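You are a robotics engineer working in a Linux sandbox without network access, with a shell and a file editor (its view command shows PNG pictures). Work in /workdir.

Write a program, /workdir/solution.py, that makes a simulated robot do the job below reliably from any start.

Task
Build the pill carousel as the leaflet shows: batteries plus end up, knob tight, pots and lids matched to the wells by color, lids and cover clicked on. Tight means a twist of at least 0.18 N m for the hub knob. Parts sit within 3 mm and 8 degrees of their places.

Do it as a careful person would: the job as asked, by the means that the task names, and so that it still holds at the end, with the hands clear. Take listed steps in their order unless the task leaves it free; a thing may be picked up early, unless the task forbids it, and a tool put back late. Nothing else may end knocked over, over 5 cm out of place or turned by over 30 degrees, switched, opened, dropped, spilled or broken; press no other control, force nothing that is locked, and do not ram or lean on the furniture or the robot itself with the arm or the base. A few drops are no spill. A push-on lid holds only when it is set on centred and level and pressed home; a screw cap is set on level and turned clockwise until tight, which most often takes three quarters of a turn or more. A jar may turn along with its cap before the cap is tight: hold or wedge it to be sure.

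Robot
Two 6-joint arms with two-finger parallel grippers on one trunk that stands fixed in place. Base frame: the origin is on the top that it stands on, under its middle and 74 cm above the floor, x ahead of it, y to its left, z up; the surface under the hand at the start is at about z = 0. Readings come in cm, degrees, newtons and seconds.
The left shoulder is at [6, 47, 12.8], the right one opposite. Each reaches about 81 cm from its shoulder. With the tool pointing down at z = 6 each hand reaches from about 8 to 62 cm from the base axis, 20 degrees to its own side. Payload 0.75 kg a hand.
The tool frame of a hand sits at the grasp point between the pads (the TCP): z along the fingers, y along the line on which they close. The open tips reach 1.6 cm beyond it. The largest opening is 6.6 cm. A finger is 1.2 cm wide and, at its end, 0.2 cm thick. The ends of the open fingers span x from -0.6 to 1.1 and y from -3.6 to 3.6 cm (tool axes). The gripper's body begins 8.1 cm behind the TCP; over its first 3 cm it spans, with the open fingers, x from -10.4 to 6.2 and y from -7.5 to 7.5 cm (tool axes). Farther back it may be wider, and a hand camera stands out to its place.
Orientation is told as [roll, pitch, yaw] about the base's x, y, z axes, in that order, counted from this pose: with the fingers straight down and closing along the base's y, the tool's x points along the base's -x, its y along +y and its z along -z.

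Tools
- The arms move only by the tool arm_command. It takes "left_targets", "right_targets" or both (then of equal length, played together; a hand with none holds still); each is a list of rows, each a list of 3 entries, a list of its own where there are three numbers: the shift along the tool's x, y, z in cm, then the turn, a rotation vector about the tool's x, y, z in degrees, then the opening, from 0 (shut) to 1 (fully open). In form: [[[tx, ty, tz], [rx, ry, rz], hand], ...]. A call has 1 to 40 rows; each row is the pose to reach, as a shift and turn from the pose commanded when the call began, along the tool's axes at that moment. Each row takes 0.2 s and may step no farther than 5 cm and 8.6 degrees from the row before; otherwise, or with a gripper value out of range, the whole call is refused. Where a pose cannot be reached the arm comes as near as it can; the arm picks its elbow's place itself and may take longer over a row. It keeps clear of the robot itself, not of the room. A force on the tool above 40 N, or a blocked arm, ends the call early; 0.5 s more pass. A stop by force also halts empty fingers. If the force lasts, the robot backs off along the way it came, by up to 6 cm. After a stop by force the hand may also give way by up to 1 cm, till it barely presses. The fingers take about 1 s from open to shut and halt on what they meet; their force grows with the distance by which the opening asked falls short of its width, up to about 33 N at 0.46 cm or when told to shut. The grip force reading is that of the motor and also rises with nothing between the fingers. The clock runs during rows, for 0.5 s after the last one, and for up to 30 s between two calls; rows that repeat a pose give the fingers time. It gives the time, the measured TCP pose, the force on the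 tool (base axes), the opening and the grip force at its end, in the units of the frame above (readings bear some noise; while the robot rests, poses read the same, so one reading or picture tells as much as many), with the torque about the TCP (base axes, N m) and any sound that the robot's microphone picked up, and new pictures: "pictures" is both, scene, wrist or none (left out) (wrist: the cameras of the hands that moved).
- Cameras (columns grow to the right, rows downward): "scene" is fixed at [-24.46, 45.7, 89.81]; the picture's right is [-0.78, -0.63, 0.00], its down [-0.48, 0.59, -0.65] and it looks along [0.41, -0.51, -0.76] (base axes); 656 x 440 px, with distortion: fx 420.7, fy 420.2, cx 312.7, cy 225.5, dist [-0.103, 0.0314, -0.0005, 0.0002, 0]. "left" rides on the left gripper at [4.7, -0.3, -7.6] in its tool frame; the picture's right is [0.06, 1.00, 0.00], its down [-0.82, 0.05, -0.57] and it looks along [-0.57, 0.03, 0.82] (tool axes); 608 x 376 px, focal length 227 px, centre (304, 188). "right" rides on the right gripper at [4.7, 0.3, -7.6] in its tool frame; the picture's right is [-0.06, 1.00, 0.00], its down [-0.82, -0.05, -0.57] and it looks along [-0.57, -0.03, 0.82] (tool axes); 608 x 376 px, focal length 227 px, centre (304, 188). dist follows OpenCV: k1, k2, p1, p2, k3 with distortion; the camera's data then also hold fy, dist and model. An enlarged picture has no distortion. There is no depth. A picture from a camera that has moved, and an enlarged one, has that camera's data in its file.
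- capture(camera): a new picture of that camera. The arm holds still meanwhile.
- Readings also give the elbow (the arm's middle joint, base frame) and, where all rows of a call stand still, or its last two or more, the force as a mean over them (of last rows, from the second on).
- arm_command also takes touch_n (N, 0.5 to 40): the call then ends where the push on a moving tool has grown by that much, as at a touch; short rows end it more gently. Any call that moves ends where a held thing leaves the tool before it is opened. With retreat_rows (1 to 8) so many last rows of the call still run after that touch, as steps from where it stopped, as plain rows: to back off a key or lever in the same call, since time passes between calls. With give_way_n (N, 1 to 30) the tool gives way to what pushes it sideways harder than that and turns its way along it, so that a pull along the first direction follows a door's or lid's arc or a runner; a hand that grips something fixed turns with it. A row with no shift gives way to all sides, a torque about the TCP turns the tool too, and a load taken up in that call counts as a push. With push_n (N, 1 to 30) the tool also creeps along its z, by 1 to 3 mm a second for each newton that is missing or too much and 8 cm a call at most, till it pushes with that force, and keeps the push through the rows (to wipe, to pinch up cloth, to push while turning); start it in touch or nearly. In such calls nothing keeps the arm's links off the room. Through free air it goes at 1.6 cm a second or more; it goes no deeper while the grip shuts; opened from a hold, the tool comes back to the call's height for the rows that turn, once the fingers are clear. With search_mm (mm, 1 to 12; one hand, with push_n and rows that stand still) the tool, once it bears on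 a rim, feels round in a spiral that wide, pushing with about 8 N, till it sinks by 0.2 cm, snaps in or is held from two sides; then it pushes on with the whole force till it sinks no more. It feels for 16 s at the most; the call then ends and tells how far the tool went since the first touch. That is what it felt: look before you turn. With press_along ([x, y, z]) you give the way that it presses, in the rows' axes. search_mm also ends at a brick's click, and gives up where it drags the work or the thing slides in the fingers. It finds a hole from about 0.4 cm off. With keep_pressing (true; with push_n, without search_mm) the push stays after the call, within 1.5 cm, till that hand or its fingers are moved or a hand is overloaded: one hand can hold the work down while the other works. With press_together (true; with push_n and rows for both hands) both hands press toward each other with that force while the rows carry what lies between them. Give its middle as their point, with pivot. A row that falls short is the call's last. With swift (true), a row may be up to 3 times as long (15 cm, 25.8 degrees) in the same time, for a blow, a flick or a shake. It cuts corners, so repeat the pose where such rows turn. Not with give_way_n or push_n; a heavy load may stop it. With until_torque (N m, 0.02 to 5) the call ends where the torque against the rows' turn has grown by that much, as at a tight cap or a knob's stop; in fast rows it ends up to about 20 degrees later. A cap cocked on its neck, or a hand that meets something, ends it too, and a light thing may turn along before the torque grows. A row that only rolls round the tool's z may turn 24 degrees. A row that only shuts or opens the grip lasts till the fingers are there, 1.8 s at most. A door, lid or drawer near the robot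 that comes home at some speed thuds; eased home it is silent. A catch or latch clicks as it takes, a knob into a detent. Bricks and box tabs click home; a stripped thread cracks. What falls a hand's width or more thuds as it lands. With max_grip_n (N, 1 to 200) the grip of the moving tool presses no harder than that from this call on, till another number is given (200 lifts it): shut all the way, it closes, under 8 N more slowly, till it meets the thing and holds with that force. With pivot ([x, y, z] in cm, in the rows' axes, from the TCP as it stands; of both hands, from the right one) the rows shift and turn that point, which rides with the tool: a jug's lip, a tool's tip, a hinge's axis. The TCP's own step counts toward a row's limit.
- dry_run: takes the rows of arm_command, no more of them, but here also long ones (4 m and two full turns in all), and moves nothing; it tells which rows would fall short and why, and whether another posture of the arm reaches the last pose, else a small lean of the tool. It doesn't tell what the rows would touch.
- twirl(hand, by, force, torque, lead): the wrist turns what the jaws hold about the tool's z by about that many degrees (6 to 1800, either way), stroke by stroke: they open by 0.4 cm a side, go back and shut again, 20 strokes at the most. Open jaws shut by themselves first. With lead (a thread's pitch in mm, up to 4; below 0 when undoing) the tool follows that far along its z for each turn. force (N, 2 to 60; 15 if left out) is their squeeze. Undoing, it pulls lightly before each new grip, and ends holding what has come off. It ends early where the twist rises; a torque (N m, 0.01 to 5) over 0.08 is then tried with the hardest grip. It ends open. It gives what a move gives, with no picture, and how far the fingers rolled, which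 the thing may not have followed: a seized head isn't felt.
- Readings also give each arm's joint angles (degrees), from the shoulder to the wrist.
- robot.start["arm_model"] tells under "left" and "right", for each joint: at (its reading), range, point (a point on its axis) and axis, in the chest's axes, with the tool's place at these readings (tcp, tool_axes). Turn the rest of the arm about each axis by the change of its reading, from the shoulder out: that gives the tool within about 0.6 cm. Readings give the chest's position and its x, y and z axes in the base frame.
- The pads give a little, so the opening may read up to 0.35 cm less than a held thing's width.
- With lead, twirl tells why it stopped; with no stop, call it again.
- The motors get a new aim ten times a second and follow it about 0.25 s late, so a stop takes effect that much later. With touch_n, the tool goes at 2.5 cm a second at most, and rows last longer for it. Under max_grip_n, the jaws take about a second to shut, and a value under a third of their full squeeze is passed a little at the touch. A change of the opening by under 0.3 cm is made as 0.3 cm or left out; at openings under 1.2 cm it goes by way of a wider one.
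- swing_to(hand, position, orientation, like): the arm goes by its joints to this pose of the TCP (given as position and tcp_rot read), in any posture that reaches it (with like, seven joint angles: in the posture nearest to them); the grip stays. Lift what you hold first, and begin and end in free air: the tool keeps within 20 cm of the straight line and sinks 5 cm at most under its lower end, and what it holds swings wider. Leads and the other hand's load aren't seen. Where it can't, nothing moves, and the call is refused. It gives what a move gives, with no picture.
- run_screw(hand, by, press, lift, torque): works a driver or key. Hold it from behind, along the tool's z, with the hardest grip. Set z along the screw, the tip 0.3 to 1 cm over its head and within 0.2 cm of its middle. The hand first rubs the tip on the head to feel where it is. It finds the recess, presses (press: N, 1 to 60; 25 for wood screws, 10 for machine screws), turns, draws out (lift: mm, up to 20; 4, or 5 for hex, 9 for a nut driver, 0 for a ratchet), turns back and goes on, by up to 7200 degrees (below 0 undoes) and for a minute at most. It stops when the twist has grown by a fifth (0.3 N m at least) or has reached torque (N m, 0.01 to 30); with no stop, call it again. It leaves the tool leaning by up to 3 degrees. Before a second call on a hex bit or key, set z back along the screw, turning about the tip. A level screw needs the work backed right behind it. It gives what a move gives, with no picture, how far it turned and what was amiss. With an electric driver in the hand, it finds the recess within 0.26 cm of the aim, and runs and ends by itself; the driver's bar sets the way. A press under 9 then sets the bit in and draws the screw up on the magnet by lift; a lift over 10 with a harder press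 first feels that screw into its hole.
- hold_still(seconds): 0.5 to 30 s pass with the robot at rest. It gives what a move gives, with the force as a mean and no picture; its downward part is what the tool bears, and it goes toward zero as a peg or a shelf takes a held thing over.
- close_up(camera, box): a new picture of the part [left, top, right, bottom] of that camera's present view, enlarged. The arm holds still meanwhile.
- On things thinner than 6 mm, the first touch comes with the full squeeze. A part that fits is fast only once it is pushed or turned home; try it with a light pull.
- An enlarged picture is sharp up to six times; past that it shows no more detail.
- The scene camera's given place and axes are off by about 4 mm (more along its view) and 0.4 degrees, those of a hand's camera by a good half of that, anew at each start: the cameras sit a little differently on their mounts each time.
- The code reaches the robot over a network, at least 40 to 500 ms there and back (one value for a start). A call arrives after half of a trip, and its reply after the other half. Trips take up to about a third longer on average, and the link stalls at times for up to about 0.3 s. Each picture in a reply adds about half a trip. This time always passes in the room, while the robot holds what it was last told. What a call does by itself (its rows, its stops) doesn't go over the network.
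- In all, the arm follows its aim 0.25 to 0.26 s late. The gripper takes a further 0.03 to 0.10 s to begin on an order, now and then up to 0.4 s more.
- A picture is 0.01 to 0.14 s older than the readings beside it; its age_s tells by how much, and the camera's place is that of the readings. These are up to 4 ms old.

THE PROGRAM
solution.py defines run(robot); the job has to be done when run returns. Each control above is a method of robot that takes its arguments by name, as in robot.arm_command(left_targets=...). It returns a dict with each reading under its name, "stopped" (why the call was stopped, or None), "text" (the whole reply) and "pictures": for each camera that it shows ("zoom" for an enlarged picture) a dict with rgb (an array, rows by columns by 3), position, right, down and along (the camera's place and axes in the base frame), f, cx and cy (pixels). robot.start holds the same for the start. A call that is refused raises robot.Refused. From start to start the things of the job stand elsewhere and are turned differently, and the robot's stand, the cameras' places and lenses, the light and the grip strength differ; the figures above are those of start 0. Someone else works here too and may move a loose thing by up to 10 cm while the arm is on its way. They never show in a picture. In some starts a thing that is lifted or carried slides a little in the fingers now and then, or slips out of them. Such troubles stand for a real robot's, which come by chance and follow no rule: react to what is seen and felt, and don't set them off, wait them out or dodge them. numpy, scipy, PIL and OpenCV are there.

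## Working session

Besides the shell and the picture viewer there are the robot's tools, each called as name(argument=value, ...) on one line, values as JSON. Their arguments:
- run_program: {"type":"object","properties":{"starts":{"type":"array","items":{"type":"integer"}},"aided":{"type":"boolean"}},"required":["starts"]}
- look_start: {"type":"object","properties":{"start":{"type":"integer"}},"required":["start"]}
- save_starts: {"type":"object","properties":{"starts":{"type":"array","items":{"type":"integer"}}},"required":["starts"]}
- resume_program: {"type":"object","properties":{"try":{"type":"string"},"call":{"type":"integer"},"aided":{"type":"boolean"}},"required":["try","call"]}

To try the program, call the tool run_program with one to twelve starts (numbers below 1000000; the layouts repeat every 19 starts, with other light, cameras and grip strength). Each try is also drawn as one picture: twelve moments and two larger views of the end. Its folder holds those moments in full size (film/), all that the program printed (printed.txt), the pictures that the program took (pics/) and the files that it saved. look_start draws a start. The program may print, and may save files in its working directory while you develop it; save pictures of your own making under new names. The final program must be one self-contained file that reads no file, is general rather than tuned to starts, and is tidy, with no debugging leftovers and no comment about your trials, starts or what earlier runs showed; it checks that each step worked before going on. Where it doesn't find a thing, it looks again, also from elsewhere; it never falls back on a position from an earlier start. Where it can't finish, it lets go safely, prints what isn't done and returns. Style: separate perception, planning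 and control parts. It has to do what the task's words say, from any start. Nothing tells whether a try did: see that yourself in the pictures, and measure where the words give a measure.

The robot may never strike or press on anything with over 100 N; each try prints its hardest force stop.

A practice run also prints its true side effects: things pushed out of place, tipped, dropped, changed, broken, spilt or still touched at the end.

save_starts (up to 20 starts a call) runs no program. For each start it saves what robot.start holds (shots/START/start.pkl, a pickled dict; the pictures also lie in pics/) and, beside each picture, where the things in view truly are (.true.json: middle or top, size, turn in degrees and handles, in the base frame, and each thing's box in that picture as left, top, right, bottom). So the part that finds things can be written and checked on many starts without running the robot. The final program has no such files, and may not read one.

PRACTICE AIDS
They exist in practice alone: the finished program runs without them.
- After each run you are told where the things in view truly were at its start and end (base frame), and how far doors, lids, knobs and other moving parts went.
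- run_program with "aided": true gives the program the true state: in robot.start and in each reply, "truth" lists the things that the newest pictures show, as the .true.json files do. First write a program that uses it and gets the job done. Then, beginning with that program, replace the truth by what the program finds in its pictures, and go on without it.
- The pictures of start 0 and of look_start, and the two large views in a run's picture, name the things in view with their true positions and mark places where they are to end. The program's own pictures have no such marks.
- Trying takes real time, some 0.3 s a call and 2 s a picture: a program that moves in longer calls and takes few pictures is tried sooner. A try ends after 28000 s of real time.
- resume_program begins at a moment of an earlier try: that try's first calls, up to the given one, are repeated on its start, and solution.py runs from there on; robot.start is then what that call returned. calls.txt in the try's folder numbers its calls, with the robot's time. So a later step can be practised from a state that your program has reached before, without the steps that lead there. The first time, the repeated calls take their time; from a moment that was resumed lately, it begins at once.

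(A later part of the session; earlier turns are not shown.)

```bash
cd /workdir && cat src/d_fit.py src/e_belief.py
```

```text
# ======================================================================================
# Perception: fitting a shape's edges to a picture.
# ======================================================================================

TABLE_DEPTH, TABLE_SIDE = 72.0, 72.0


class View:
    """A picture without distortion, and the camera that took it."""

    def __init__(self, picture, source=None, gap=None):
        self.source, self.gap = source, gap
        self.rgb = np.ascontiguousarray(picture['rgb'])
        self.f, self.centre = picture['f'], np.array([picture['cx'], picture['cy']])
        self.height, self.width = self.rgb.shape[:2]
        axes = np.array([picture['right'], picture['down'], picture['along']], float).T
        self.read_camera = pose(Rotation.from_matrix(axes).as_matrix(), picture['position'])
        self.camera = self.read_camera
        self.lab = cv2.cvtColor(self.rgb.astype(np.float32) / 255, cv2.COLOR_RGB2Lab)
        self.smooth = cv2.GaussianBlur(self.lab, (0, 0), 0.8)
        self.blockers = []
        self._edge_maps = {}

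    @property
    def eye(self):
        return self.camera[:3, 3]

    def project(self, points):
        local = carry(inverse(self.camera), points)
        return self.centre + self.f * local[..., :2] / np.maximum(local[..., 2:], 0.1)

    def rays(self, pixels):
        flat = (np.asarray(pixels, float) - self.centre) / self.f
        return np.concatenate([flat, np.ones_like(flat[..., :1])], -1) @ self.camera[:3, :3].T

    def on_level(self, pixels, z):
        rays = self.rays(pixels)
        return self.eye + rays * (z - self.eye[2]) / np.minimum(rays[..., 2:], -1e-3)

    def inside(self, pixels, border=2):
        return np.all((pixels > border) & (pixels < np.array([self.width, self.height]) - border), -1)

    def pixel_size(self, point):
        return max(carry(inverse(self.camera), point)[2], 1.0) / self.f

    def sample(self, image, pixels):
        grid = (np.asarray(pixels) - 0.5).astype(np.float32).reshape(len(pixels), -1, 2)
        values = cv2.remap(image, grid, None, cv2.INTER_LINEAR, borderMode=cv2.BORDER_REPLICATE)
        return values.reshape(*np.shape(pixels)[:-1], *image.shape[2:])

    def shows(self, points, others=()):
        """Which points lie in the picture and behind none of the (shape, pose) pairs."""
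        seen = self.inside(self.project(points))
        for shape, frame in itertools.chain(self.blockers, others):
            if seen.any():
                back = inverse(frame)
                seen[seen] = ~shape.hides(carry(back, points[seen]), carry(back, self.eye), 0.08)
        return seen

    def edge_maps(self, scale):
        """For each of eight directions, how strong an edge runs that way within `scale` pixels."""
        if scale not in self._edge_maps:
            small = cv2.resize(self.lab, None, fx=1 / scale, fy=1 / scale, interpolation=cv2.INTER_AREA)
            small = cv2.GaussianBlur(small, (0, 0), 0.6)
            gx, gy = (cv2.Sobel(small, cv2.CV_32F, *order) / 8 for order in ((1, 0), (0, 1)))
            xx, yy, xy = (gx * gx).sum(2), (gy * gy).sum(2), (gx * gy).sum(2)
            power = np.sqrt((xx - yy) ** 2 + 4 * xy ** 2)
            normal = 0.5 * np.arctan2(2 * xy, xx - yy)
            strength = power / (power + 9)
            maps = [strength * np.exp(4 * (np.cos(2 * (normal - k * np.pi / 8)) - 1)) for k in range(8)]
            maps = [cv2.GaussianBlur(m.astype(np.float32), (0, 0), 0.7) for m in maps]
            maps = [m - 0.7 * cv2.blur(m, (11, 11)) for m in maps]
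            self._edge_maps[scale] = np.pad(np.array(maps), ((0, 0), (1, 1), (1, 1)))
        return self._edge_maps[scale]

    def edge_strength(self, x, y, depth, directions, scale):
        """The edge maps at points that are given in the camera's axes."""
        maps, zoom = self.edge_maps(scale), np.float32(self.f / scale) / np.maximum(depth, np.float32(0.1))
        columns = np.clip(np.float32(self.centre[0] / scale + 1) + x * zoom, 0, maps.shape[2] - 1).astype(np.int32)
        rows = np.clip(np.float32(self.centre[1] / scale + 1) + y * zoom, 0, maps.shape[1] - 1).astype(np.int32)
        return maps[directions, rows, columns]

    def has_edges(self, points, pixels):
        """Which points are in sight and have a fair share of edges within so many pixels."""
        strong = (self.edge_maps(2).max(0) > 0.2).astype(np.float32)
        size = int(pixels * 1.3) | 1
        near = cv2.blur(strong, (size, size)) * size
        return self.shows(points) & (self.sample(near, self.project(points) / 2 + 1) > 2.5)


class Fit:
    """A pose, the share of the shape's visible edges that the picture bears out, and the pose's information."""

    def __init__(self, frame, support=0.0, count=0, information=None):
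        self.pose, self.support, self.count, self.information = frame, support, count, information


def visible_edges(view, shape, frame, others=(), spacing=4.0):
    """The shape's edge points that the view shows, their pixels and the edges' normals in the picture."""
    eye = carry(inverse(frame), view.eye)
    local, along = shape.edges(eye, max(spacing * view.pixel_size(frame[:3, 3]), 0.05))
    keep = ~shape.hides(local, eye)
    keep[keep] = view.shows(carry(frame, local[keep]), others)
    local, along = local[keep], along[keep]
    pixels = view.project(carry(frame, local))
    tangents = unit(view.project(carry(frame, local + 0.01 * along)) - pixels + 1e-12)
    return local, pixels, np.c_[-tangents[:, 1], tangents[:, 0]]


def edge_candidates(view, pixels, normals, reach):
    """Along each normal: where edges of that direction lie and how much each one counts."""
    steps = np.arange(-reach - 1, reach + 1.01, 0.5)
    line = pixels[:, None] + steps[None, :, None] * normals[:, None]
    aside = np.c_[normals[:, 1], -normals[:, 0]][:, None]
    left, middle, right = (view.sample(view.smooth, line + k * aside) for k in (-1.2, 0, 1.2))
    profile = (left + middle + right) / 3
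    across = np.linalg.norm(profile[:, 2:] - profile[:, :-2], axis=2)
    along = np.linalg.norm(right - left, axis=2)[:, 1:-1] / 2.4
    before, peak, after = across[:, :-2], across[:, 1:-1], across[:, 2:]
    is_edge = (peak > before) & (peak >= after) & (peak > 1.0) & (along[:, 1:-1] < 0.5 * peak + 0.3)
    offsets = steps[2:-2] + 0.25 * (before - after) / np.minimum(before - 2 * peak + after, -1e-6)
    return np.where(is_edge, offsets, 0), is_edge * peak ** 2 / (peak ** 2 + 6)


def refine(view, shape, frame, slack, others=(), reach=5.0, prior=None):
    """Pull the shape's edges onto the picture's.

    `slack` holds the standard deviations (three turns, three shifts, base axes) of the pose about `prior`.
    """
    prior = frame if prior is None else prior
    stiffness = np.diag(1 / np.square(slack))
    support, count, information = 0.0, 0, np.zeros((6, 6))
    for width in np.geomspace(reach / 2, 0.6, 6):
        local, pixels, normals = visible_edges(view, shape, frame, others)
        count = len(local)
        if count < 10:
            return Fit(frame)
        offsets, weights = edge_candidates(view, pixels, normals, math.ceil(3 * width))
        for _ in range(3):
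            points = carry(frame, local)
            now = view.project(points)
            misses = offsets - ((now - pixels) * normals).sum(1)[:, None]
            likely = weights * np.exp(-0.5 * (misses / width) ** 2)
            total = likely.sum(1)
            miss = (likely * misses).sum(1) / np.maximum(total, 1e-9)
            trust = weights.max(1) * total / (total + 0.15)
            pull = np.stack([((view.project(points + 1e-3 * axis) - now) * normals).sum(1) for axis in np.eye(3)], 1) / 1e-3
            jacobian = np.c_[np.radians(np.cross(points - frame[:3, 3], pull)), pull]
            information = jacobian.T @ (jacobian * trust[:, None]) / (1 + width) ** 2
            strain = np.r_[turn_vector(frame[:3, :3] @ prior[:3, :3].T), frame[:3, 3] - prior[:3, 3]]
            step = np.linalg.solve(information + stiffness,
                                   jacobian.T @ (trust * miss) / (1 + width) ** 2 - stiffness @ strain)
            frame = pose(turn(step[:3]) @ frame[:3, :3], frame[:3, 3] + step[3:])
        support = float((weights * np.exp(-0.5 * (misses / 0.9) ** 2)).max(1).mean())
    return Fit(frame, support, count, information)


def sweep(view, shape, frame, radius, others=(), keep=3):
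    """The best matches of the shape within `radius` cm of its pose, across the line of sight."""
    middle = frame[:3, 3]
    sight = unit(middle - view.eye)
    span = np.linalg.norm(middle - view.eye)
    pixel = view.pixel_size(middle)
    scale = int(np.clip(round(radius / pixel / 25), 1, 4))
    local, pixels, normals = visible_edges(view, shape, frame, others, 2.5 * scale)
    if len(local) < 10:
        return []
    chosen = np.linspace(0, len(local) - 1, min(len(local), 250)).astype(int)
    bins = np.round(np.arctan2(normals[chosen, 1], normals[chosen, 0]) * 8 / np.pi).astype(int) % 8
    side = unit(np.cross(view.camera[:3, 1], sight))
    steps = np.arange(-radius, radius + 1e-6, scale * pixel)
    grid = np.stack(np.meshgrid(steps, steps), -1).reshape(-1, 2)
    swings = turn(np.degrees(grid / span) @ np.array([side, np.cross(sight, side)]))
    seen = (view.camera[:3, :3].T @ swings).astype(np.float32) @ (carry(frame, local[chosen]) - view.eye).T.astype(np.float32)
    scores = view.edge_strength(seen[:, 0], seen[:, 1], seen[:, 2], bins, scale).mean(1).reshape(len(steps), len(steps))
    peaks = np.flatnonzero(scores >= cv2.dilate(scores, np.ones((5, 5))))
    best = peaks[np.argsort(-scores.flat[peaks])[:keep]]
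    return [(scores.flat[k], pose(swings[k] @ frame[:3, :3], view.eye + swings[k] @ (middle - view.eye)), scale)
            for k in best]


def match(view, shape, frame, radius, others=(), turns=((0, 0, 0),), slack=(6, 6, 6, 2, 2, 2)):
    """The best fit of the shape within `radius` cm of its pose, begun from each of the given turns."""
    starts = []
    for vector in turns:
        starts += sweep(view, shape, pose(turn(vector) @ frame[:3, :3], frame[:3, 3]), radius, others)
    starts.sort(key=lambda start: -start[0])
    fits = [polish(view, shape, start, scale, slack, others) for score, start, scale in starts[:3] if score > 0.7 * starts[0][0]]
    return max(fits, key=lambda fit: fit.support, default=Fit(frame))


def polish(view, shape, frame, scale, slack, others=()):
    rough = refine(view, shape, frame, slack, others, 2.5 * scale + 2)
    return refine(view, shape, rough.pose, slack, others, 3.0, frame)


def share_in_sight(view, shape, frame, others=()):
    """How much shows of those edges that face the camera."""
    eye = carry(inverse(frame), view.eye)
    local, _ = shape.edges(eye, 0.5)
    return float(view.shows(carry(frame, local[~shape.hides(local, eye)]), others).mean())


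def comb(view, kind, attitude, is_free, keep):
    """The best matches of a resting part anywhere on the free table."""
    tile = max(8.0, 1.5 * kind.radius)
    found = []
    for x, y in itertools.product(np.arange(tile / 2, TABLE_DEPTH, tile), np.arange(tile / 2 - TABLE_SIDE, TABLE_SIDE, tile)):
        middle = np.array([x, y, attitude[2, 3]])
        pixel = view.pixel_size(middle)
        if not 8 < kind.radius / pixel < view.width or not view.inside(view.project(middle), -0.7 * tile / pixel):
            continue
        scale = int(np.clip(kind.radius / pixel / 15, 2, 5))
        steps = np.arange(-tile / 2, tile / 2, scale * pixel)
        shifts = np.c_[np.stack(np.meshgrid(steps, steps), -1).reshape(-1, 2), np.zeros(len(steps) ** 2)]
        likely = is_free(middle + shifts) & view.has_edges(middle + shifts + UP * kind.height / 2, kind.radius / pixel)
        for yaw in np.arange(0, kind.period or 1, max(3.0, min(12.0, 60 * scale * pixel / kind.radius))) if likely.any() else ():
            frame = standing(x, y, 0, yaw) @ attitude
            if kind is LEAFLET and (abs(wrap(yaw)) > 45 or x < 30):
                continue
            scores = np.zeros((len(steps), len(steps)), np.float32)
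            scores.flat[likely] = match_scores(view, kind.shape, frame, shifts[likely], scale)
            peaks = np.flatnonzero((scores >= cv2.dilate(scores, np.ones((7, 7)))) & (scores > 0.12))
            found += [(scores.flat[k], shifted(frame, shifts[k]), scale) for k in peaks[np.argsort(-scores.flat[peaks])[:3]]]
    best = []
    for _, frame, scale in sorted(found, key=lambda match: -match[0]):
        if len(best) < keep and all(distance(frame, other) > 1.5 or abs(wrap(yaw_of(frame) - yaw_of(other))) > 25 for other, _ in best):
            best.append((frame, scale))
    return best


def match_scores(view, shape, frame, shifts, scale):
    """How well the picture's edges match the shape's, for each shift of its pose."""
    eye = carry(inverse(frame), view.eye)
    local, along = shape.edges(eye, 2.5 * scale * view.pixel_size(frame[:3, 3]))
    chosen = np.flatnonzero(~shape.hides(local, eye))
    chosen = chosen[::1 + len(chosen) // 100]
    if not len(chosen):
        return 0
    points = carry(frame, local[chosen])
    tangents = view.project(points + 0.01 * along[chosen] @ frame[:3, :3].T) - view.project(points)
    bins = np.round(np.arctan2(tangents[:, 0], -tangents[:, 1]) * 8 / np.pi).astype(int) % 8
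    seen = (shifts @ view.camera[:3, :3]).astype(np.float32)[:, None] + carry(inverse(view.camera), points).astype(np.float32)
    return view.edge_strength(seen[..., 0], seen[..., 1], seen[..., 2], bins, scale).mean(1)


def tint(view, points, others=()):
    """Hue, saturation and brightness of the more colourful half of these points, or None if too few show."""
    points = points[view.shows(points, others)]
    if len(points) < 4:
        return None
    rgb = view.sample(view.rgb, view.project(points)).astype(np.float32) / 255
    saturation = np.ptp(rgb, axis=1) / (rgb.max(1) + 0.1)
    middle = np.median(rgb[saturation >= np.median(saturation)], axis=0)
    return cv2.cvtColor(middle[None, None], cv2.COLOR_RGB2HSV)[0, 0]


def skin_tint(view, kind, frame, others=()):
    skin = kind.skin[~kind.shape.hides(kind.skin, carry(inverse(frame), view.eye))]
    return tint(view, carry(frame, skin), others)


# ======================================================================================
# Perception: one Kalman filter for the arms' errors, the cameras' mounts and the parts' places.
# ======================================================================================

class Belief:
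    """An arm's state is its joints' offsets and sag and its camera's turn and shift; a part's is x, y, yaw."""

    ARM_DOUBT = [1.0, 1.0, 1.0, 2.5, 2.5, 4.0] + [0, 0.3, 0.3, 0, 0.8, 0] + [0.2] * 3 + [0.17] * 3
    SCENE_DOUBT = [0.35] * 3 + [0.5] * 3

    def __init__(self):
        self.mean, self.spread, self.slots = np.zeros(0), np.zeros((0, 0)), {}
        for hand in SIDES:
            self.reset(hand, np.zeros(len(self.ARM_DOUBT)), self.ARM_DOUBT)
        self.reset('scene', np.zeros(6), self.SCENE_DOUBT)

    def reset(self, key, mean, doubt):
        if key not in self.slots:
            self.slots[key] = np.arange(len(mean)) + len(self.mean)
            self.mean, self.spread = np.pad(self.mean, (0, len(mean))), np.pad(self.spread, (0, len(mean)))
        slot = self.slots[key]
        self.mean[slot] = mean
        self.spread[slot] = self.spread[:, slot] = 0
        self.loosen(key, doubt)

    def loosen(self, key, doubt):
        self.spread[self.slots[key], self.slots[key]] += np.square(doubt)

    def state(self, key):
        return self.mean[self.slots[key]]

    def joint_error(self, hand, joints):
        state = self.state(hand)
        return state[:6] + state[6:12] * gravity_load(hand, joints)

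    def true_tool(self, hand, read):
        joints = joints_for(hand, read)
        return tool_at(hand, joints + self.joint_error(hand, joints)) @ inverse(tool_at(hand, joints)) @ read

    def read_joints(self, hand, tool):
        joints = joints_for(hand, tool)
        return joints - self.joint_error(hand, joints)

    def mount(self, hand):
        state = self.state(hand)
        return pose(turn(state[12:15]) @ MOUNTS[hand][:3, :3], MOUNTS[hand][:3, 3] + state[15:])

    def camera(self, source, read_camera):
        if source in SIDES:
            return self.true_tool(source, read_camera @ inverse(MOUNTS[source])) @ self.mount(source)
        state = self.state(source)
        return pose(turn(state[:3]) @ read_camera[:3, :3], read_camera[:3, 3] + state[3:])

    def place(self, part, frame, doubt=1.0):
        """Start afresh on a part that rests at this pose."""
        yaw = yaw_of(frame) if abs(frame[2, 0]) < 0.7 else heading(frame[:3, 2])
        part.attitude = inverse(standing(*frame[:2, 3], 0, yaw)) @ frame
        self.reset(part, [*frame[:2, 3], yaw], [doubt, doubt, 10 * doubt])

    def pose_of(self, part):
        x, y, yaw = self.state(part)
        return standing(x, y, 0, yaw) @ part.attitude

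    def update(self, keys, expect, fit, noise, gate):
        """Take in a fitted pose unless it lies more than `gate` deviations from the expected one."""
        def miss():
            expected = expect()
            return np.r_[turn_vector(fit.pose[:3, :3] @ expected[:3, :3].T), fit.pose[:3, 3] - expected[:3, 3]]

        residual, jacobian = miss(), np.zeros((6, len(self.mean)))
        for index in np.concatenate([self.slots[key] for key in keys]):
            self.mean[index] += 1e-3
            jacobian[:, index] = (residual - miss()) / 1e-3
            self.mean[index] -= 1e-3
        noise = noise + 4 * np.linalg.inv(fit.information + 1e-5 * np.eye(6))
        weight = np.linalg.inv(jacobian @ self.spread @ jacobian.T + noise)
        surprise = math.sqrt(residual @ weight @ residual)
        if surprise < gate:
            gain = self.spread @ jacobian.T @ weight / max(1.0, surprise / 4) ** 2
            self.mean += gain @ residual
            self.spread -= gain @ jacobian @ self.spread
            self.spread = (self.spread + self.spread.T) / 2
        return surprise

    def see(self, view, part, fit, gate=7.0):
        """Take in a resting part's fit in a view; returns how surprising it was."""
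        sight = fit.pose[:3, 3] - view.eye
        noise = np.diag([part.kind.tilt_doubt ** 2] * 3 + [0.02 ** 2] * 3)
        noise[3:, 3:] += np.outer(sight, sight) * part.kind.size_doubt ** 2
        assumed = view.camera
        surprise = self.update((view.source, part), lambda: assumed @ inverse(
            self.camera(view.source, view.read_camera)) @ self.pose_of(part), fit, noise, gate)
        return surprise
```

```bash
cd /workdir && cat src/f_sight.py src/g_plan.py
```

```text
# ======================================================================================
# Perception: finding the parts, telling their colours and keeping track of them.
# ======================================================================================

TINTS = {'red': (359, 9, 0.72), 'orange': (23, 7, 0.75), 'yellow': (43, 8, 0.78), 'green': (120, 25, 0.45),
         'blue': (224, 14, 0.55), 'purple': (278, 18, 0.48), 'pink': (339, 10, 0.4)}
UPRIGHT = np.eye(4)


def colour_cost(seen, colour):
    if seen is None:
        return 2.0
    hue, spread, saturation = TINTS[colour]
    return math.hypot(wrap(seen[0] - hue) / spread, (seen[1] - saturation) / 0.2)


def looks_like(kind, seen):
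    """Whether a tint could be that of this kind of part."""
    if seen is None:
        return False
    hue, saturation, brightness = seen
    if kind in (POT, LID):
        return saturation > 0.2 and min(colour_cost(seen, colour) for colour in COLOURS) < 3
    if kind is BUSHING:
        return 20 < hue < 60 and saturation > 0.45
    if kind in (BASE, KNOB):
        return brightness < 0.6 and saturation * brightness < 0.17
    return saturation < 0.35 and (kind is BATTERY or brightness > 0.25)


class World:
    """The parts and what is known of their places."""

    def __init__(self):
        self.belief = Belief()
        self.leaflet, self.base, self.wheel, self.cover, self.bushing, self.knob = (
            Part(kind) for kind in (LEAFLET, BASE, WHEEL, COVER, BUSHING, KNOB))
        self.batteries = [Part(BATTERY), Part(BATTERY)]
        self.pots, self.lids = ({colour: Part(kind, colour) for colour in COLOURS} for kind in (POT, LID))
        self.parts = [self.leaflet, self.base, self.wheel, *self.pots.values(), *self.lids.values(), self.cover,
                      *self.batteries, self.knob, self.bushing]

    def pose_of(self, part):
        return self.belief.pose_of(part)

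    def seat_pose(self, seat):
        return self.pose_of(seat.carrier) @ seat.offset

    def lost(self, kind=None):
        return [part for part in self.parts if part.state == 'lost' and kind in (None, part.kind)]

    def solids(self, near, within, but=()):
        """The (shape, pose) pairs of the resting parts around a point."""
        resting = [(part, self.pose_of(part)) for part in self.parts if part.state in ('loose', 'fitted') and part not in but]
        return [(part.kind.shape, frame) for part, frame in resting
                if np.linalg.norm(frame[:2, 3] - near[:2]) < within + part.kind.radius + 7 * (part.kind is BASE)]

    def room_at(self, points, but=()):
        """How far points just above the table are from the known things."""
        points = np.c_[points[:, :2], np.full(len(points), 0.2)]
        room = FIXTURES.distances(points)
        for shape, frame in self.solids(points.mean(0), np.ptp(points, axis=0).max() + 12, but):
            room = np.minimum(room, shape.distances(carry(inverse(frame), points)))
        return room


class Eyes:
    """Takes pictures and feeds what they show to the world."""

    def __init__(self, link, world):
        self.link, self.world, self.belief = link, world, world.belief
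        self.lenses = {source: View(picture) for source, picture in link.robot.start['pictures'].items()}

    def take(self, source, box=None):
        lens = self.lenses[source]
        box = box or [0, 0, lens.width, lens.height]
        picture = self.link.call('close_up', camera=source, box=[float(value) for value in box])['pictures']['zoom']
        return self.correct(View(picture, source, self.link.readings.get(f'{source}_finger_gap')))

    def correct(self, view):
        """Bring a view's camera, and the fingers before it, up to date with the belief."""
        view.camera = self.belief.camera(view.source, view.read_camera)
        if view.source in SIDES:
            view.blockers = [(fingers_shape(view.gap), self.tool_of(view))]
        return view

    def tool_of(self, view):
        return view.camera @ inverse(self.belief.mount(view.source))

    def aim_at(self, source, points, tool=None):
        """An enlarged picture that holds these points; a hand's camera needs its tool's pose."""
        lens = self.lenses[source]
        if source in SIDES:
            lens.camera = tool @ self.belief.mount(source)
        size = np.array([lens.width, lens.height], float)
        pixels = np.clip(lens.project(points), 0, size)
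        extent = size * np.clip((np.ptp(pixels, axis=0) / size).max(), 0.25, 1)
        corner = np.clip((pixels.min(0) + pixels.max(0) - extent) / 2, 0, size - extent)
        return self.take(source, [*corner, *(corner + extent)])

    def fit_resting(self, view, part, frame, radius, others=(), turns=((0, 0, 0),)):
        others = [*others, *self.world.solids(frame[:3, 3], part.kind.radius + 5, [part])]
        fit = match(view, part.kind.shape, frame, radius, others, turns)
        fit.tint = skin_tint(view, part.kind, fit.pose, others)
        return fit

    def observe(self, view, part, radius, others=(), turns=((0, 0, 0),)):
        """Look for a resting part near its believed place and take in what shows; tells whether it is there."""
        fit = self.fit_resting(self.correct(view), part, self.world.pose_of(part), radius, others, turns)
        before = self.world.pose_of(part)  #dev
        good = fit.support > 0.45 and fit.count > 30
        surprise = self.belief.see(view, part, fit) if good else -1
        note('   observe', part, view.source, 'sup', fit.support, fit.count, 'miss', fit.pose[:3, 3] - before[:3, 3], turn_vector(fit.pose[:3, :3] @ before[:3, :3].T), 'sur', surprise, 'now', self.belief.state(part), 'tint', fit.tint)  #dev
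        return 0 <= surprise < 7

    def candidates(self, view, kind, attitude):
        """Fits of this kind of part on the free table, each with its merit."""
        small = min(kind.radius, 2.4)
        for frame, scale in comb(view, kind, attitude, lambda points: self.world.room_at(points) > small - 0.8,
                                 len(self.world.lost(kind)) + 2):
            others = self.world.solids(frame[:3, 3], kind.radius + 5)
            fit = polish(view, kind.shape, frame, scale, (2, 2, 6, 1, 1, 0.6), others)
            fit.tint = skin_tint(view, kind, fit.pose, others)
            merit = fit.support * min(1.0, 0.3 + share_in_sight(view, kind.shape, fit.pose, others)) if fit.count else 0
            if merit > 0.35: note('   cand', kind.name, view.source, 'merit', merit, fit.support, fit.count, fit.pose[:3, 3], yaw_of(fit.pose), fit.tint, looks_like(kind, fit.tint))  #dev
            if merit > kind.least_merit and looks_like(kind, fit.tint):
                yield merit, view, fit, frame

    def find(self, kind, views, attitude=UPRIGHT):
        """Give the lost parts of a kind the places of the best candidates in these views."""
        lost, chosen, sure = self.world.lost(kind), [], 0
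        for view in views:
            if sure < len(lost):
                chosen = sorted(chosen + list(self.candidates(self.correct(view), kind, attitude)), key=lambda found: -found[0])
                chosen = [found for k, found in enumerate(chosen)
                          if all(distance(found[3], other[3]) > 1.6 * max(kind.radius, 2) for other in chosen[:k])]
                sure = sum(found[0] > kind.least_merit + 0.15 for found in chosen)
        costs = np.array([[-4 * merit + (colour_cost(fit.tint, part.colour) if part.colour else 0) for part in lost]
                          for merit, _, fit, _ in chosen]).reshape(len(chosen), len(lost))
        for row, column in zip(*linear_sum_assignment(np.minimum(costs, 0))):
            if costs[row, column] < 0:
                self.adopt(lost[column], *chosen[row][1:])

    def adopt(self, part, view, fit, frame):
        """Begin to track a part from a fit and the resting pose that goes with it."""
        if part.kind is WHEEL:
            fit.pose = self.match_wells(view, fit.pose)
        if part.kind.period:
            frame = pose(turn([0, 0, wrap(yaw_of(fit.pose) - yaw_of(frame))]) @ frame[:3, :3], frame[:3, 3])
        self.belief.place(part, frame, 2.0)
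        part.state = 'loose'
        if part.kind is not LEAFLET:
            self.belief.see(view, part, fit)
        note('found', part, self.belief.state(part), 'sup', fit.support, fit.tint)  #dev

    def match_wells(self, view, frame):
        """The wheel's pose, turned by whole wells so that their colours agree."""
        seen = [tint(view, carry(frame, circle(2.14, WELL_RIM, WELLS[colour]))) for colour in COLOURS]
        shift = min(range(7), key=lambda k: sum(min(colour_cost(seen[(i + k) % 7], colour), 4) for i, colour in enumerate(COLOURS)))
        return frame @ standing(0, 0, 0, -shift * 360 / 7)

    def calibrate(self, part, views):
        """Learn the arms' errors from every view that shows enough of a large part."""
        for view in views:
            frame = self.world.pose_of(part)
            if view.source in SIDES and share_in_sight(self.correct(view), part.kind.shape, frame) > 0.35:
                self.observe(view, part, 3.0, turns=[(0, 0, yaw) for yaw in (-4, 0, 4)])

    def in_hand(self, view, part, held):
        """The pose of a held part in the tool's axes, or None if it doesn't show near the believed one."""
        tool = self.tool_of(self.correct(view))
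        fit = match(view, part.kind.shape, tool @ held, 0.5, slack=(3, 3, 3, 1, 1, 1))
        if fit.support < 0.6:
            swings = [angle * tool[:3, 1] for angle in (-20, -10, 0, 10, 20)]
            fit = max([fit] + [match(view, part.kind.shape, shifted(tool @ held, -drop * UP), 1.0, turns=swings)
                               for drop in (0, 0.5, 1.0)], key=lambda fit: fit.support)
        note('   in hand', part, 'sup', fit.support, fit.count, 'pos', (inverse(tool) @ fit.pose)[:3, 3], 'moved', (inverse(tool) @ fit.pose)[:3, 3] - held[:3, 3], turn_vector((inverse(tool) @ fit.pose)[:3, :3] @ held[:3, :3].T), 'tint', skin_tint(view, part.kind, fit.pose))  #dev
        return inverse(tool) @ fit.pose if fit.support > 0.45 else None


# ======================================================================================
# Planning: which hand takes a part, how it is turned, and which way it goes.
# ======================================================================================

PRECISE_STRETCH, FULL_STRETCH = 58.6, 59.8
LEANS = (0, 10, 20, 28)
RELAY_COST = 3.0
PLAY = (0.9, 0.6, 0.35)


@dataclass
class Grasp:
    """One end of a move: the tool's pose, and how far each finger stands off the part while open."""
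    cost: float = math.inf
    tool: np.ndarray = None
    play: float = 0.0


@dataclass
class Move:
    """`stop` is a resting pose on the way to the seat, or None if the move ends there."""
    hand: str = ''
    take: Grasp = None
    leave: Grasp = None
    stop: np.ndarray = None
    cost: float = math.inf


def bearing(hand, frame):
    return heading(frame[:3, 3] - shoulder(hand))


def tool_yaw(tool):
    return heading(tool[:3, 1]) - 90


def twist_of(hand, tool):
    return wrap(tool_yaw(tool) - bearing(hand, tool))


def around(hand, radius, angle, z, lean=0.0):
    """A tool pose that points away from the shoulder; positive angles are on the arm's outer side."""
    angle *= SIDES[hand]
    return pose(pointing(angle, lean), [*(shoulder(hand)[:2] + radius * spin(2, angle)[:2, 0]), z])


def within_reach(hand, tool):
    wrist = tool[:3, 3] - HAND * tool[:3, 2] - shoulder(hand)
    excess = math.hypot(*wrist[:2]) - math.sqrt(max(FULL_STRETCH ** 2 - wrist[2] ** 2, 0))
    return shifted(tool, -max(excess, 0) * unit(wrist * [1, 1, 0]))


def grip_pose(kind, point, yaw, lean):
    """The tool's pose with the fingertips' pads at this point."""
    axes = pointing(yaw, lean)
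    return pose(axes, point - axes @ [0 if kind is KNOB else 0.2, 0, TIP - 0.15 - 0.5 * math.sin(math.radians(abs(lean)))])


def grip_point(kind, frame):
    return carry(frame, [0, 0, kind.height - kind.bite + 0.15])


def outline(kind):
    """Points on a part's outside."""
    if kind is COVER:
        return np.array(list(itertools.product((-2.36, 0, 2.36), np.linspace(-4.36, 4.36, 5), (0, 4.47))))
    return np.r_[circle(kind.radius, 0, count=int(8 + 4 * kind.radius)), circle(kind.radius, min(kind.height, 1.6), count=8), [[0, 0, 0]]]


class Planner:
    def __init__(self, world):
        self.world = world

    def obstacles(self, near, within, but=()):
        return [(FIXTURES, np.eye(4)), *self.world.solids(near, within, but)]

    @staticmethod
    def room(points, obstacles):
        """How far each point is from the table and the obstacles."""
        room = points[:, 2].copy()
        for shape, frame in obstacles:
            room = np.minimum(room, shape.distances(carry(inverse(frame), points)))
        return room

    def grasp_at(self, hand, kind, tool, obstacles):
        """What it costs to bring the hand down to this pose and to open or shut it there."""
        raised = shifted(tool, 3 * UP)
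        joints = joints_for(hand, tool)
        if stretch(hand, raised) > PRECISE_STRETCH or (np.abs(joints - JOINT_RANGE.mean(1)) > np.ptp(JOINT_RANGE, axis=1) / 2 - 8).any():
            return Grasp()
        best = Grasp()
        for play in PLAY:
            points, needs = hand_points(min(kind.width + 2 * play, WIDEST))
            low = carry(tool, points)
            spare = self.room(np.r_[low, low + 6 * UP], obstacles) - np.tile(needs, 2)
            spare[:len(low)] += (low[:, 2] < 0.6) * 0.3
            cost = (max(stretch(hand, raised) - 54, 0) ** 2 / 20 + abs(twist_of(hand, tool)) / 150 + (PLAY[0] - play)
                    + 4 * max(0.5 - spare.min(), 0))
            if spare.min() > 0 and cost < best.cost:
                best = Grasp(cost, tool, play)
            if spare.min() > 0.5 or spare.min() < -0.8:
                break
        return best

    def grasps(self, hand, part, frame, lean, step=15):
        """The grasps of an upright part at this pose, by their yaw relative to it."""
        obstacles = self.obstacles(frame[:3, 3], 16, [part])
        yaws = (90, 270) if part.kind is COVER else range(0, 360, step)
        point = grip_point(part.kind, frame)
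        return [self.grasp_at(hand, part.kind, grip_pose(part.kind, point, yaw_of(frame) + yaw, lean), obstacles) for yaw in yaws]

    @staticmethod
    def pair(hand, kind, lean, takes, leaves):
        """The cheapest move from these grasps at its two ends; the wheel must be held the same way at both."""
        def cheapest(grasps):
            return min(grasps, key=lambda grasp: grasp.cost)
        pairs = zip(takes, leaves) if kind is WHEEL else [(cheapest(takes), cheapest(leaves))]
        return min((Move(hand, take, leave, None, take.cost + leave.cost + abs(lean) / 10) for take, leave in pairs),
                   key=lambda move: move.cost)

    def move(self, part, goal):
        """The next move that brings a part toward its goal, by way of a free spot if that is better."""
        kind, start = part.kind, self.world.pose_of(part)
        ways = [(hand, lean) for hand in SIDES for lean in LEANS + (-10, -20) * (kind is COVER)]
        takes = {way: self.grasps(way[0], part, start, way[1]) for way in ways}
        leaves = {way: self.grasps(way[0], part, goal, way[1]) for way in ways if kind is not KNOB or way[1] == 0}
        best = min((self.pair(way[0], kind, way[1], takes[way], leaves[way]) for way in leaves), key=lambda move: move.cost)
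        first, second = (min(ends, key=lambda way: min(grasp.cost for grasp in ends[way]) + abs(way[1]) / 10) for ends in (takes, leaves))
        least = sum(min(grasp.cost for grasp in ends[way]) + abs(way[1]) / 10 for ends, way in ((takes, first), (leaves, second)))
        for spot in self.free_spots(part, first[0], second[0]) if least + RELAY_COST < best.cost else ():
            move = self.pair(first[0], kind, first[1], takes[first], self.grasps(first[0], part, spot, first[1]))
            onward = self.pair(second[0], kind, second[1], self.grasps(second[0], part, spot, second[1]), leaves[second])
            if move.cost + onward.cost + RELAY_COST < best.cost:
                best = Move(move.hand, move.take, move.leave, spot, move.cost + onward.cost + RELAY_COST)
        return best

    def free_spots(self, part, *hands, count=6):
        """Resting poses on the free table that these hands reach with ease, the best first."""
        grid = np.array([(x, y, 0) for x in np.arange(6, 50, 1.5) for y in np.arange(-45, 46, 1.5)])
        room = self.world.room_at(grid, [part]) - part.kind.radius
        spans = np.array([np.linalg.norm(grid[:, :2] - shoulder(hand)[:2], axis=1) for hand in hands])
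        high = self.room(grid + 9 * UP, self.obstacles(grid.mean(0), 70, [part]))
        merit = (np.minimum(room, 4) + 0.3 * np.minimum(high, 8) - 0.5 * np.maximum(spans - 49, 0).sum(0) - 0.3 * np.maximum(22 - spans, 0).sum(0)
                 - 0.02 * np.linalg.norm(grid - self.world.pose_of(part)[:3, 3], axis=1))
        spots = []
        for k in np.argsort(-merit):
            if room[k] > 1.2 and len(spots) < count and all(np.linalg.norm(grid[k] - spot[:3, 3]) > 4 for spot in spots):
                spots.append(standing(*grid[k], 0.5 * (bearing(hands[0], pose(None, grid[k])) + bearing(hands[-1], pose(None, grid[k]))) + 90))
        return spots

    def route(self, hand, start, goal, gap, load=None):
        """Tool poses from start to goal that keep the hand, and the points of its load, clear of everything."""
        points, needs = hand_points(gap)
        if load is not None:
            points, needs = np.r_[points, load], np.r_[needs, np.full(len(load), 0.1)]
        obstacles = self.obstacles((start[:3, 3] + goal[:3, 3]) / 2, distance(start, goal) / 2 + 30)
        best = (-math.inf, None)
        for lift, bow in itertools.product((0, 2, 4, 6, 8, 11, 14, 18, 22), (0, 1, -1)):
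            path = self.arch(hand, start, goal, min(start[2, 3], goal[2, 3]) + lift, bow)
            spare = (self.room(np.vstack([carry(tool, points) for tool in path]), obstacles).reshape(len(path), -1) - needs).min(1)
            gone = np.r_[0, np.cumsum(np.linalg.norm(np.diff([tool[:3, 3] for tool in path], axis=0), axis=1))]
            wanted = np.minimum(1.6, np.minimum(spare[0] + 0.15 * gone, spare[-1] + 0.15 * (gone[-1] - gone)))
            cramped = max(0, 15 - min(distance(tool, pose(None, shoulder(hand))) for tool in path[len(path) // 3:-len(path) // 3]))
            merit = (spare - wanted).min() - 0.1 * cramped
            if merit > best[0] + 0.05:
                best = (merit, path)
            if merit > -0.1:
                break
        if best[0] < -0.1: note('   tight route', best[0])  #dev
        return best[1]

    @staticmethod
    def arch(hand, start, goal, height, bow):
        """A path that rises to a height, crosses straight or bowed about the shoulder, and comes down."""
        ends, foot = np.array([start[:3, 3], goal[:3, 3]]), shoulder(hand) * [1, 1, 0]
        radii = np.linalg.norm(ends[:, :2] - foot[:2], axis=1)
        bearings, twists = [bearing(hand, tool) for tool in (start, goal)], [twist_of(hand, tool) for tool in (start, goal)]
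        leans = [turn_vector(spin(2, -tool_yaw(tool)) @ tool[:3, :3] @ TOOL_DOWN) for tool in (start, goal)]
        span = max(distance(start, goal), abs(twists[1] - twists[0]) / 5, np.linalg.norm(leans[1] - leans[0]) / 4, 1.0)
        path = []
        for t in np.linspace(0, 1, int(span / 1.5) + 2):
            straight = ends[0] + t * (ends[1] - ends[0])
            curved = foot + np.interp(t, (0, 1), radii) * spin(2, np.interp(t, (0, 1), bearings))[:, 0]
            place = curved if bow > 0 else straight + bow * 0.3 * min(span, 40) * math.sin(math.pi * t) * unit(curved - foot)
            yaw = heading(place - foot) + np.interp(t, (0, 1), twists)
            axes = spin(2, yaw) @ turn(leans[0] + t * (leans[1] - leans[0])) @ TOOL_DOWN
            path.append(pose(axes, [*place[:2], max(height, min(ends[:, 2]) if height > min(ends[:, 2]) else straight[2])]))
        for k, tool in enumerate(path):
            along = span * k / (len(path) - 1)
            tool[2, 3] = max(tool[2, 3], start[2, 3] - 0.7 * along, goal[2, 3] - 0.7 * (span - along))
        path = [start, *steps_between(start, path[0], 1.5), *path[1:], *steps_between(path[-1], goal, 1.5)]
        return [start, *(within_reach(hand, tool) for tool in path[1:-1]), goal]
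```

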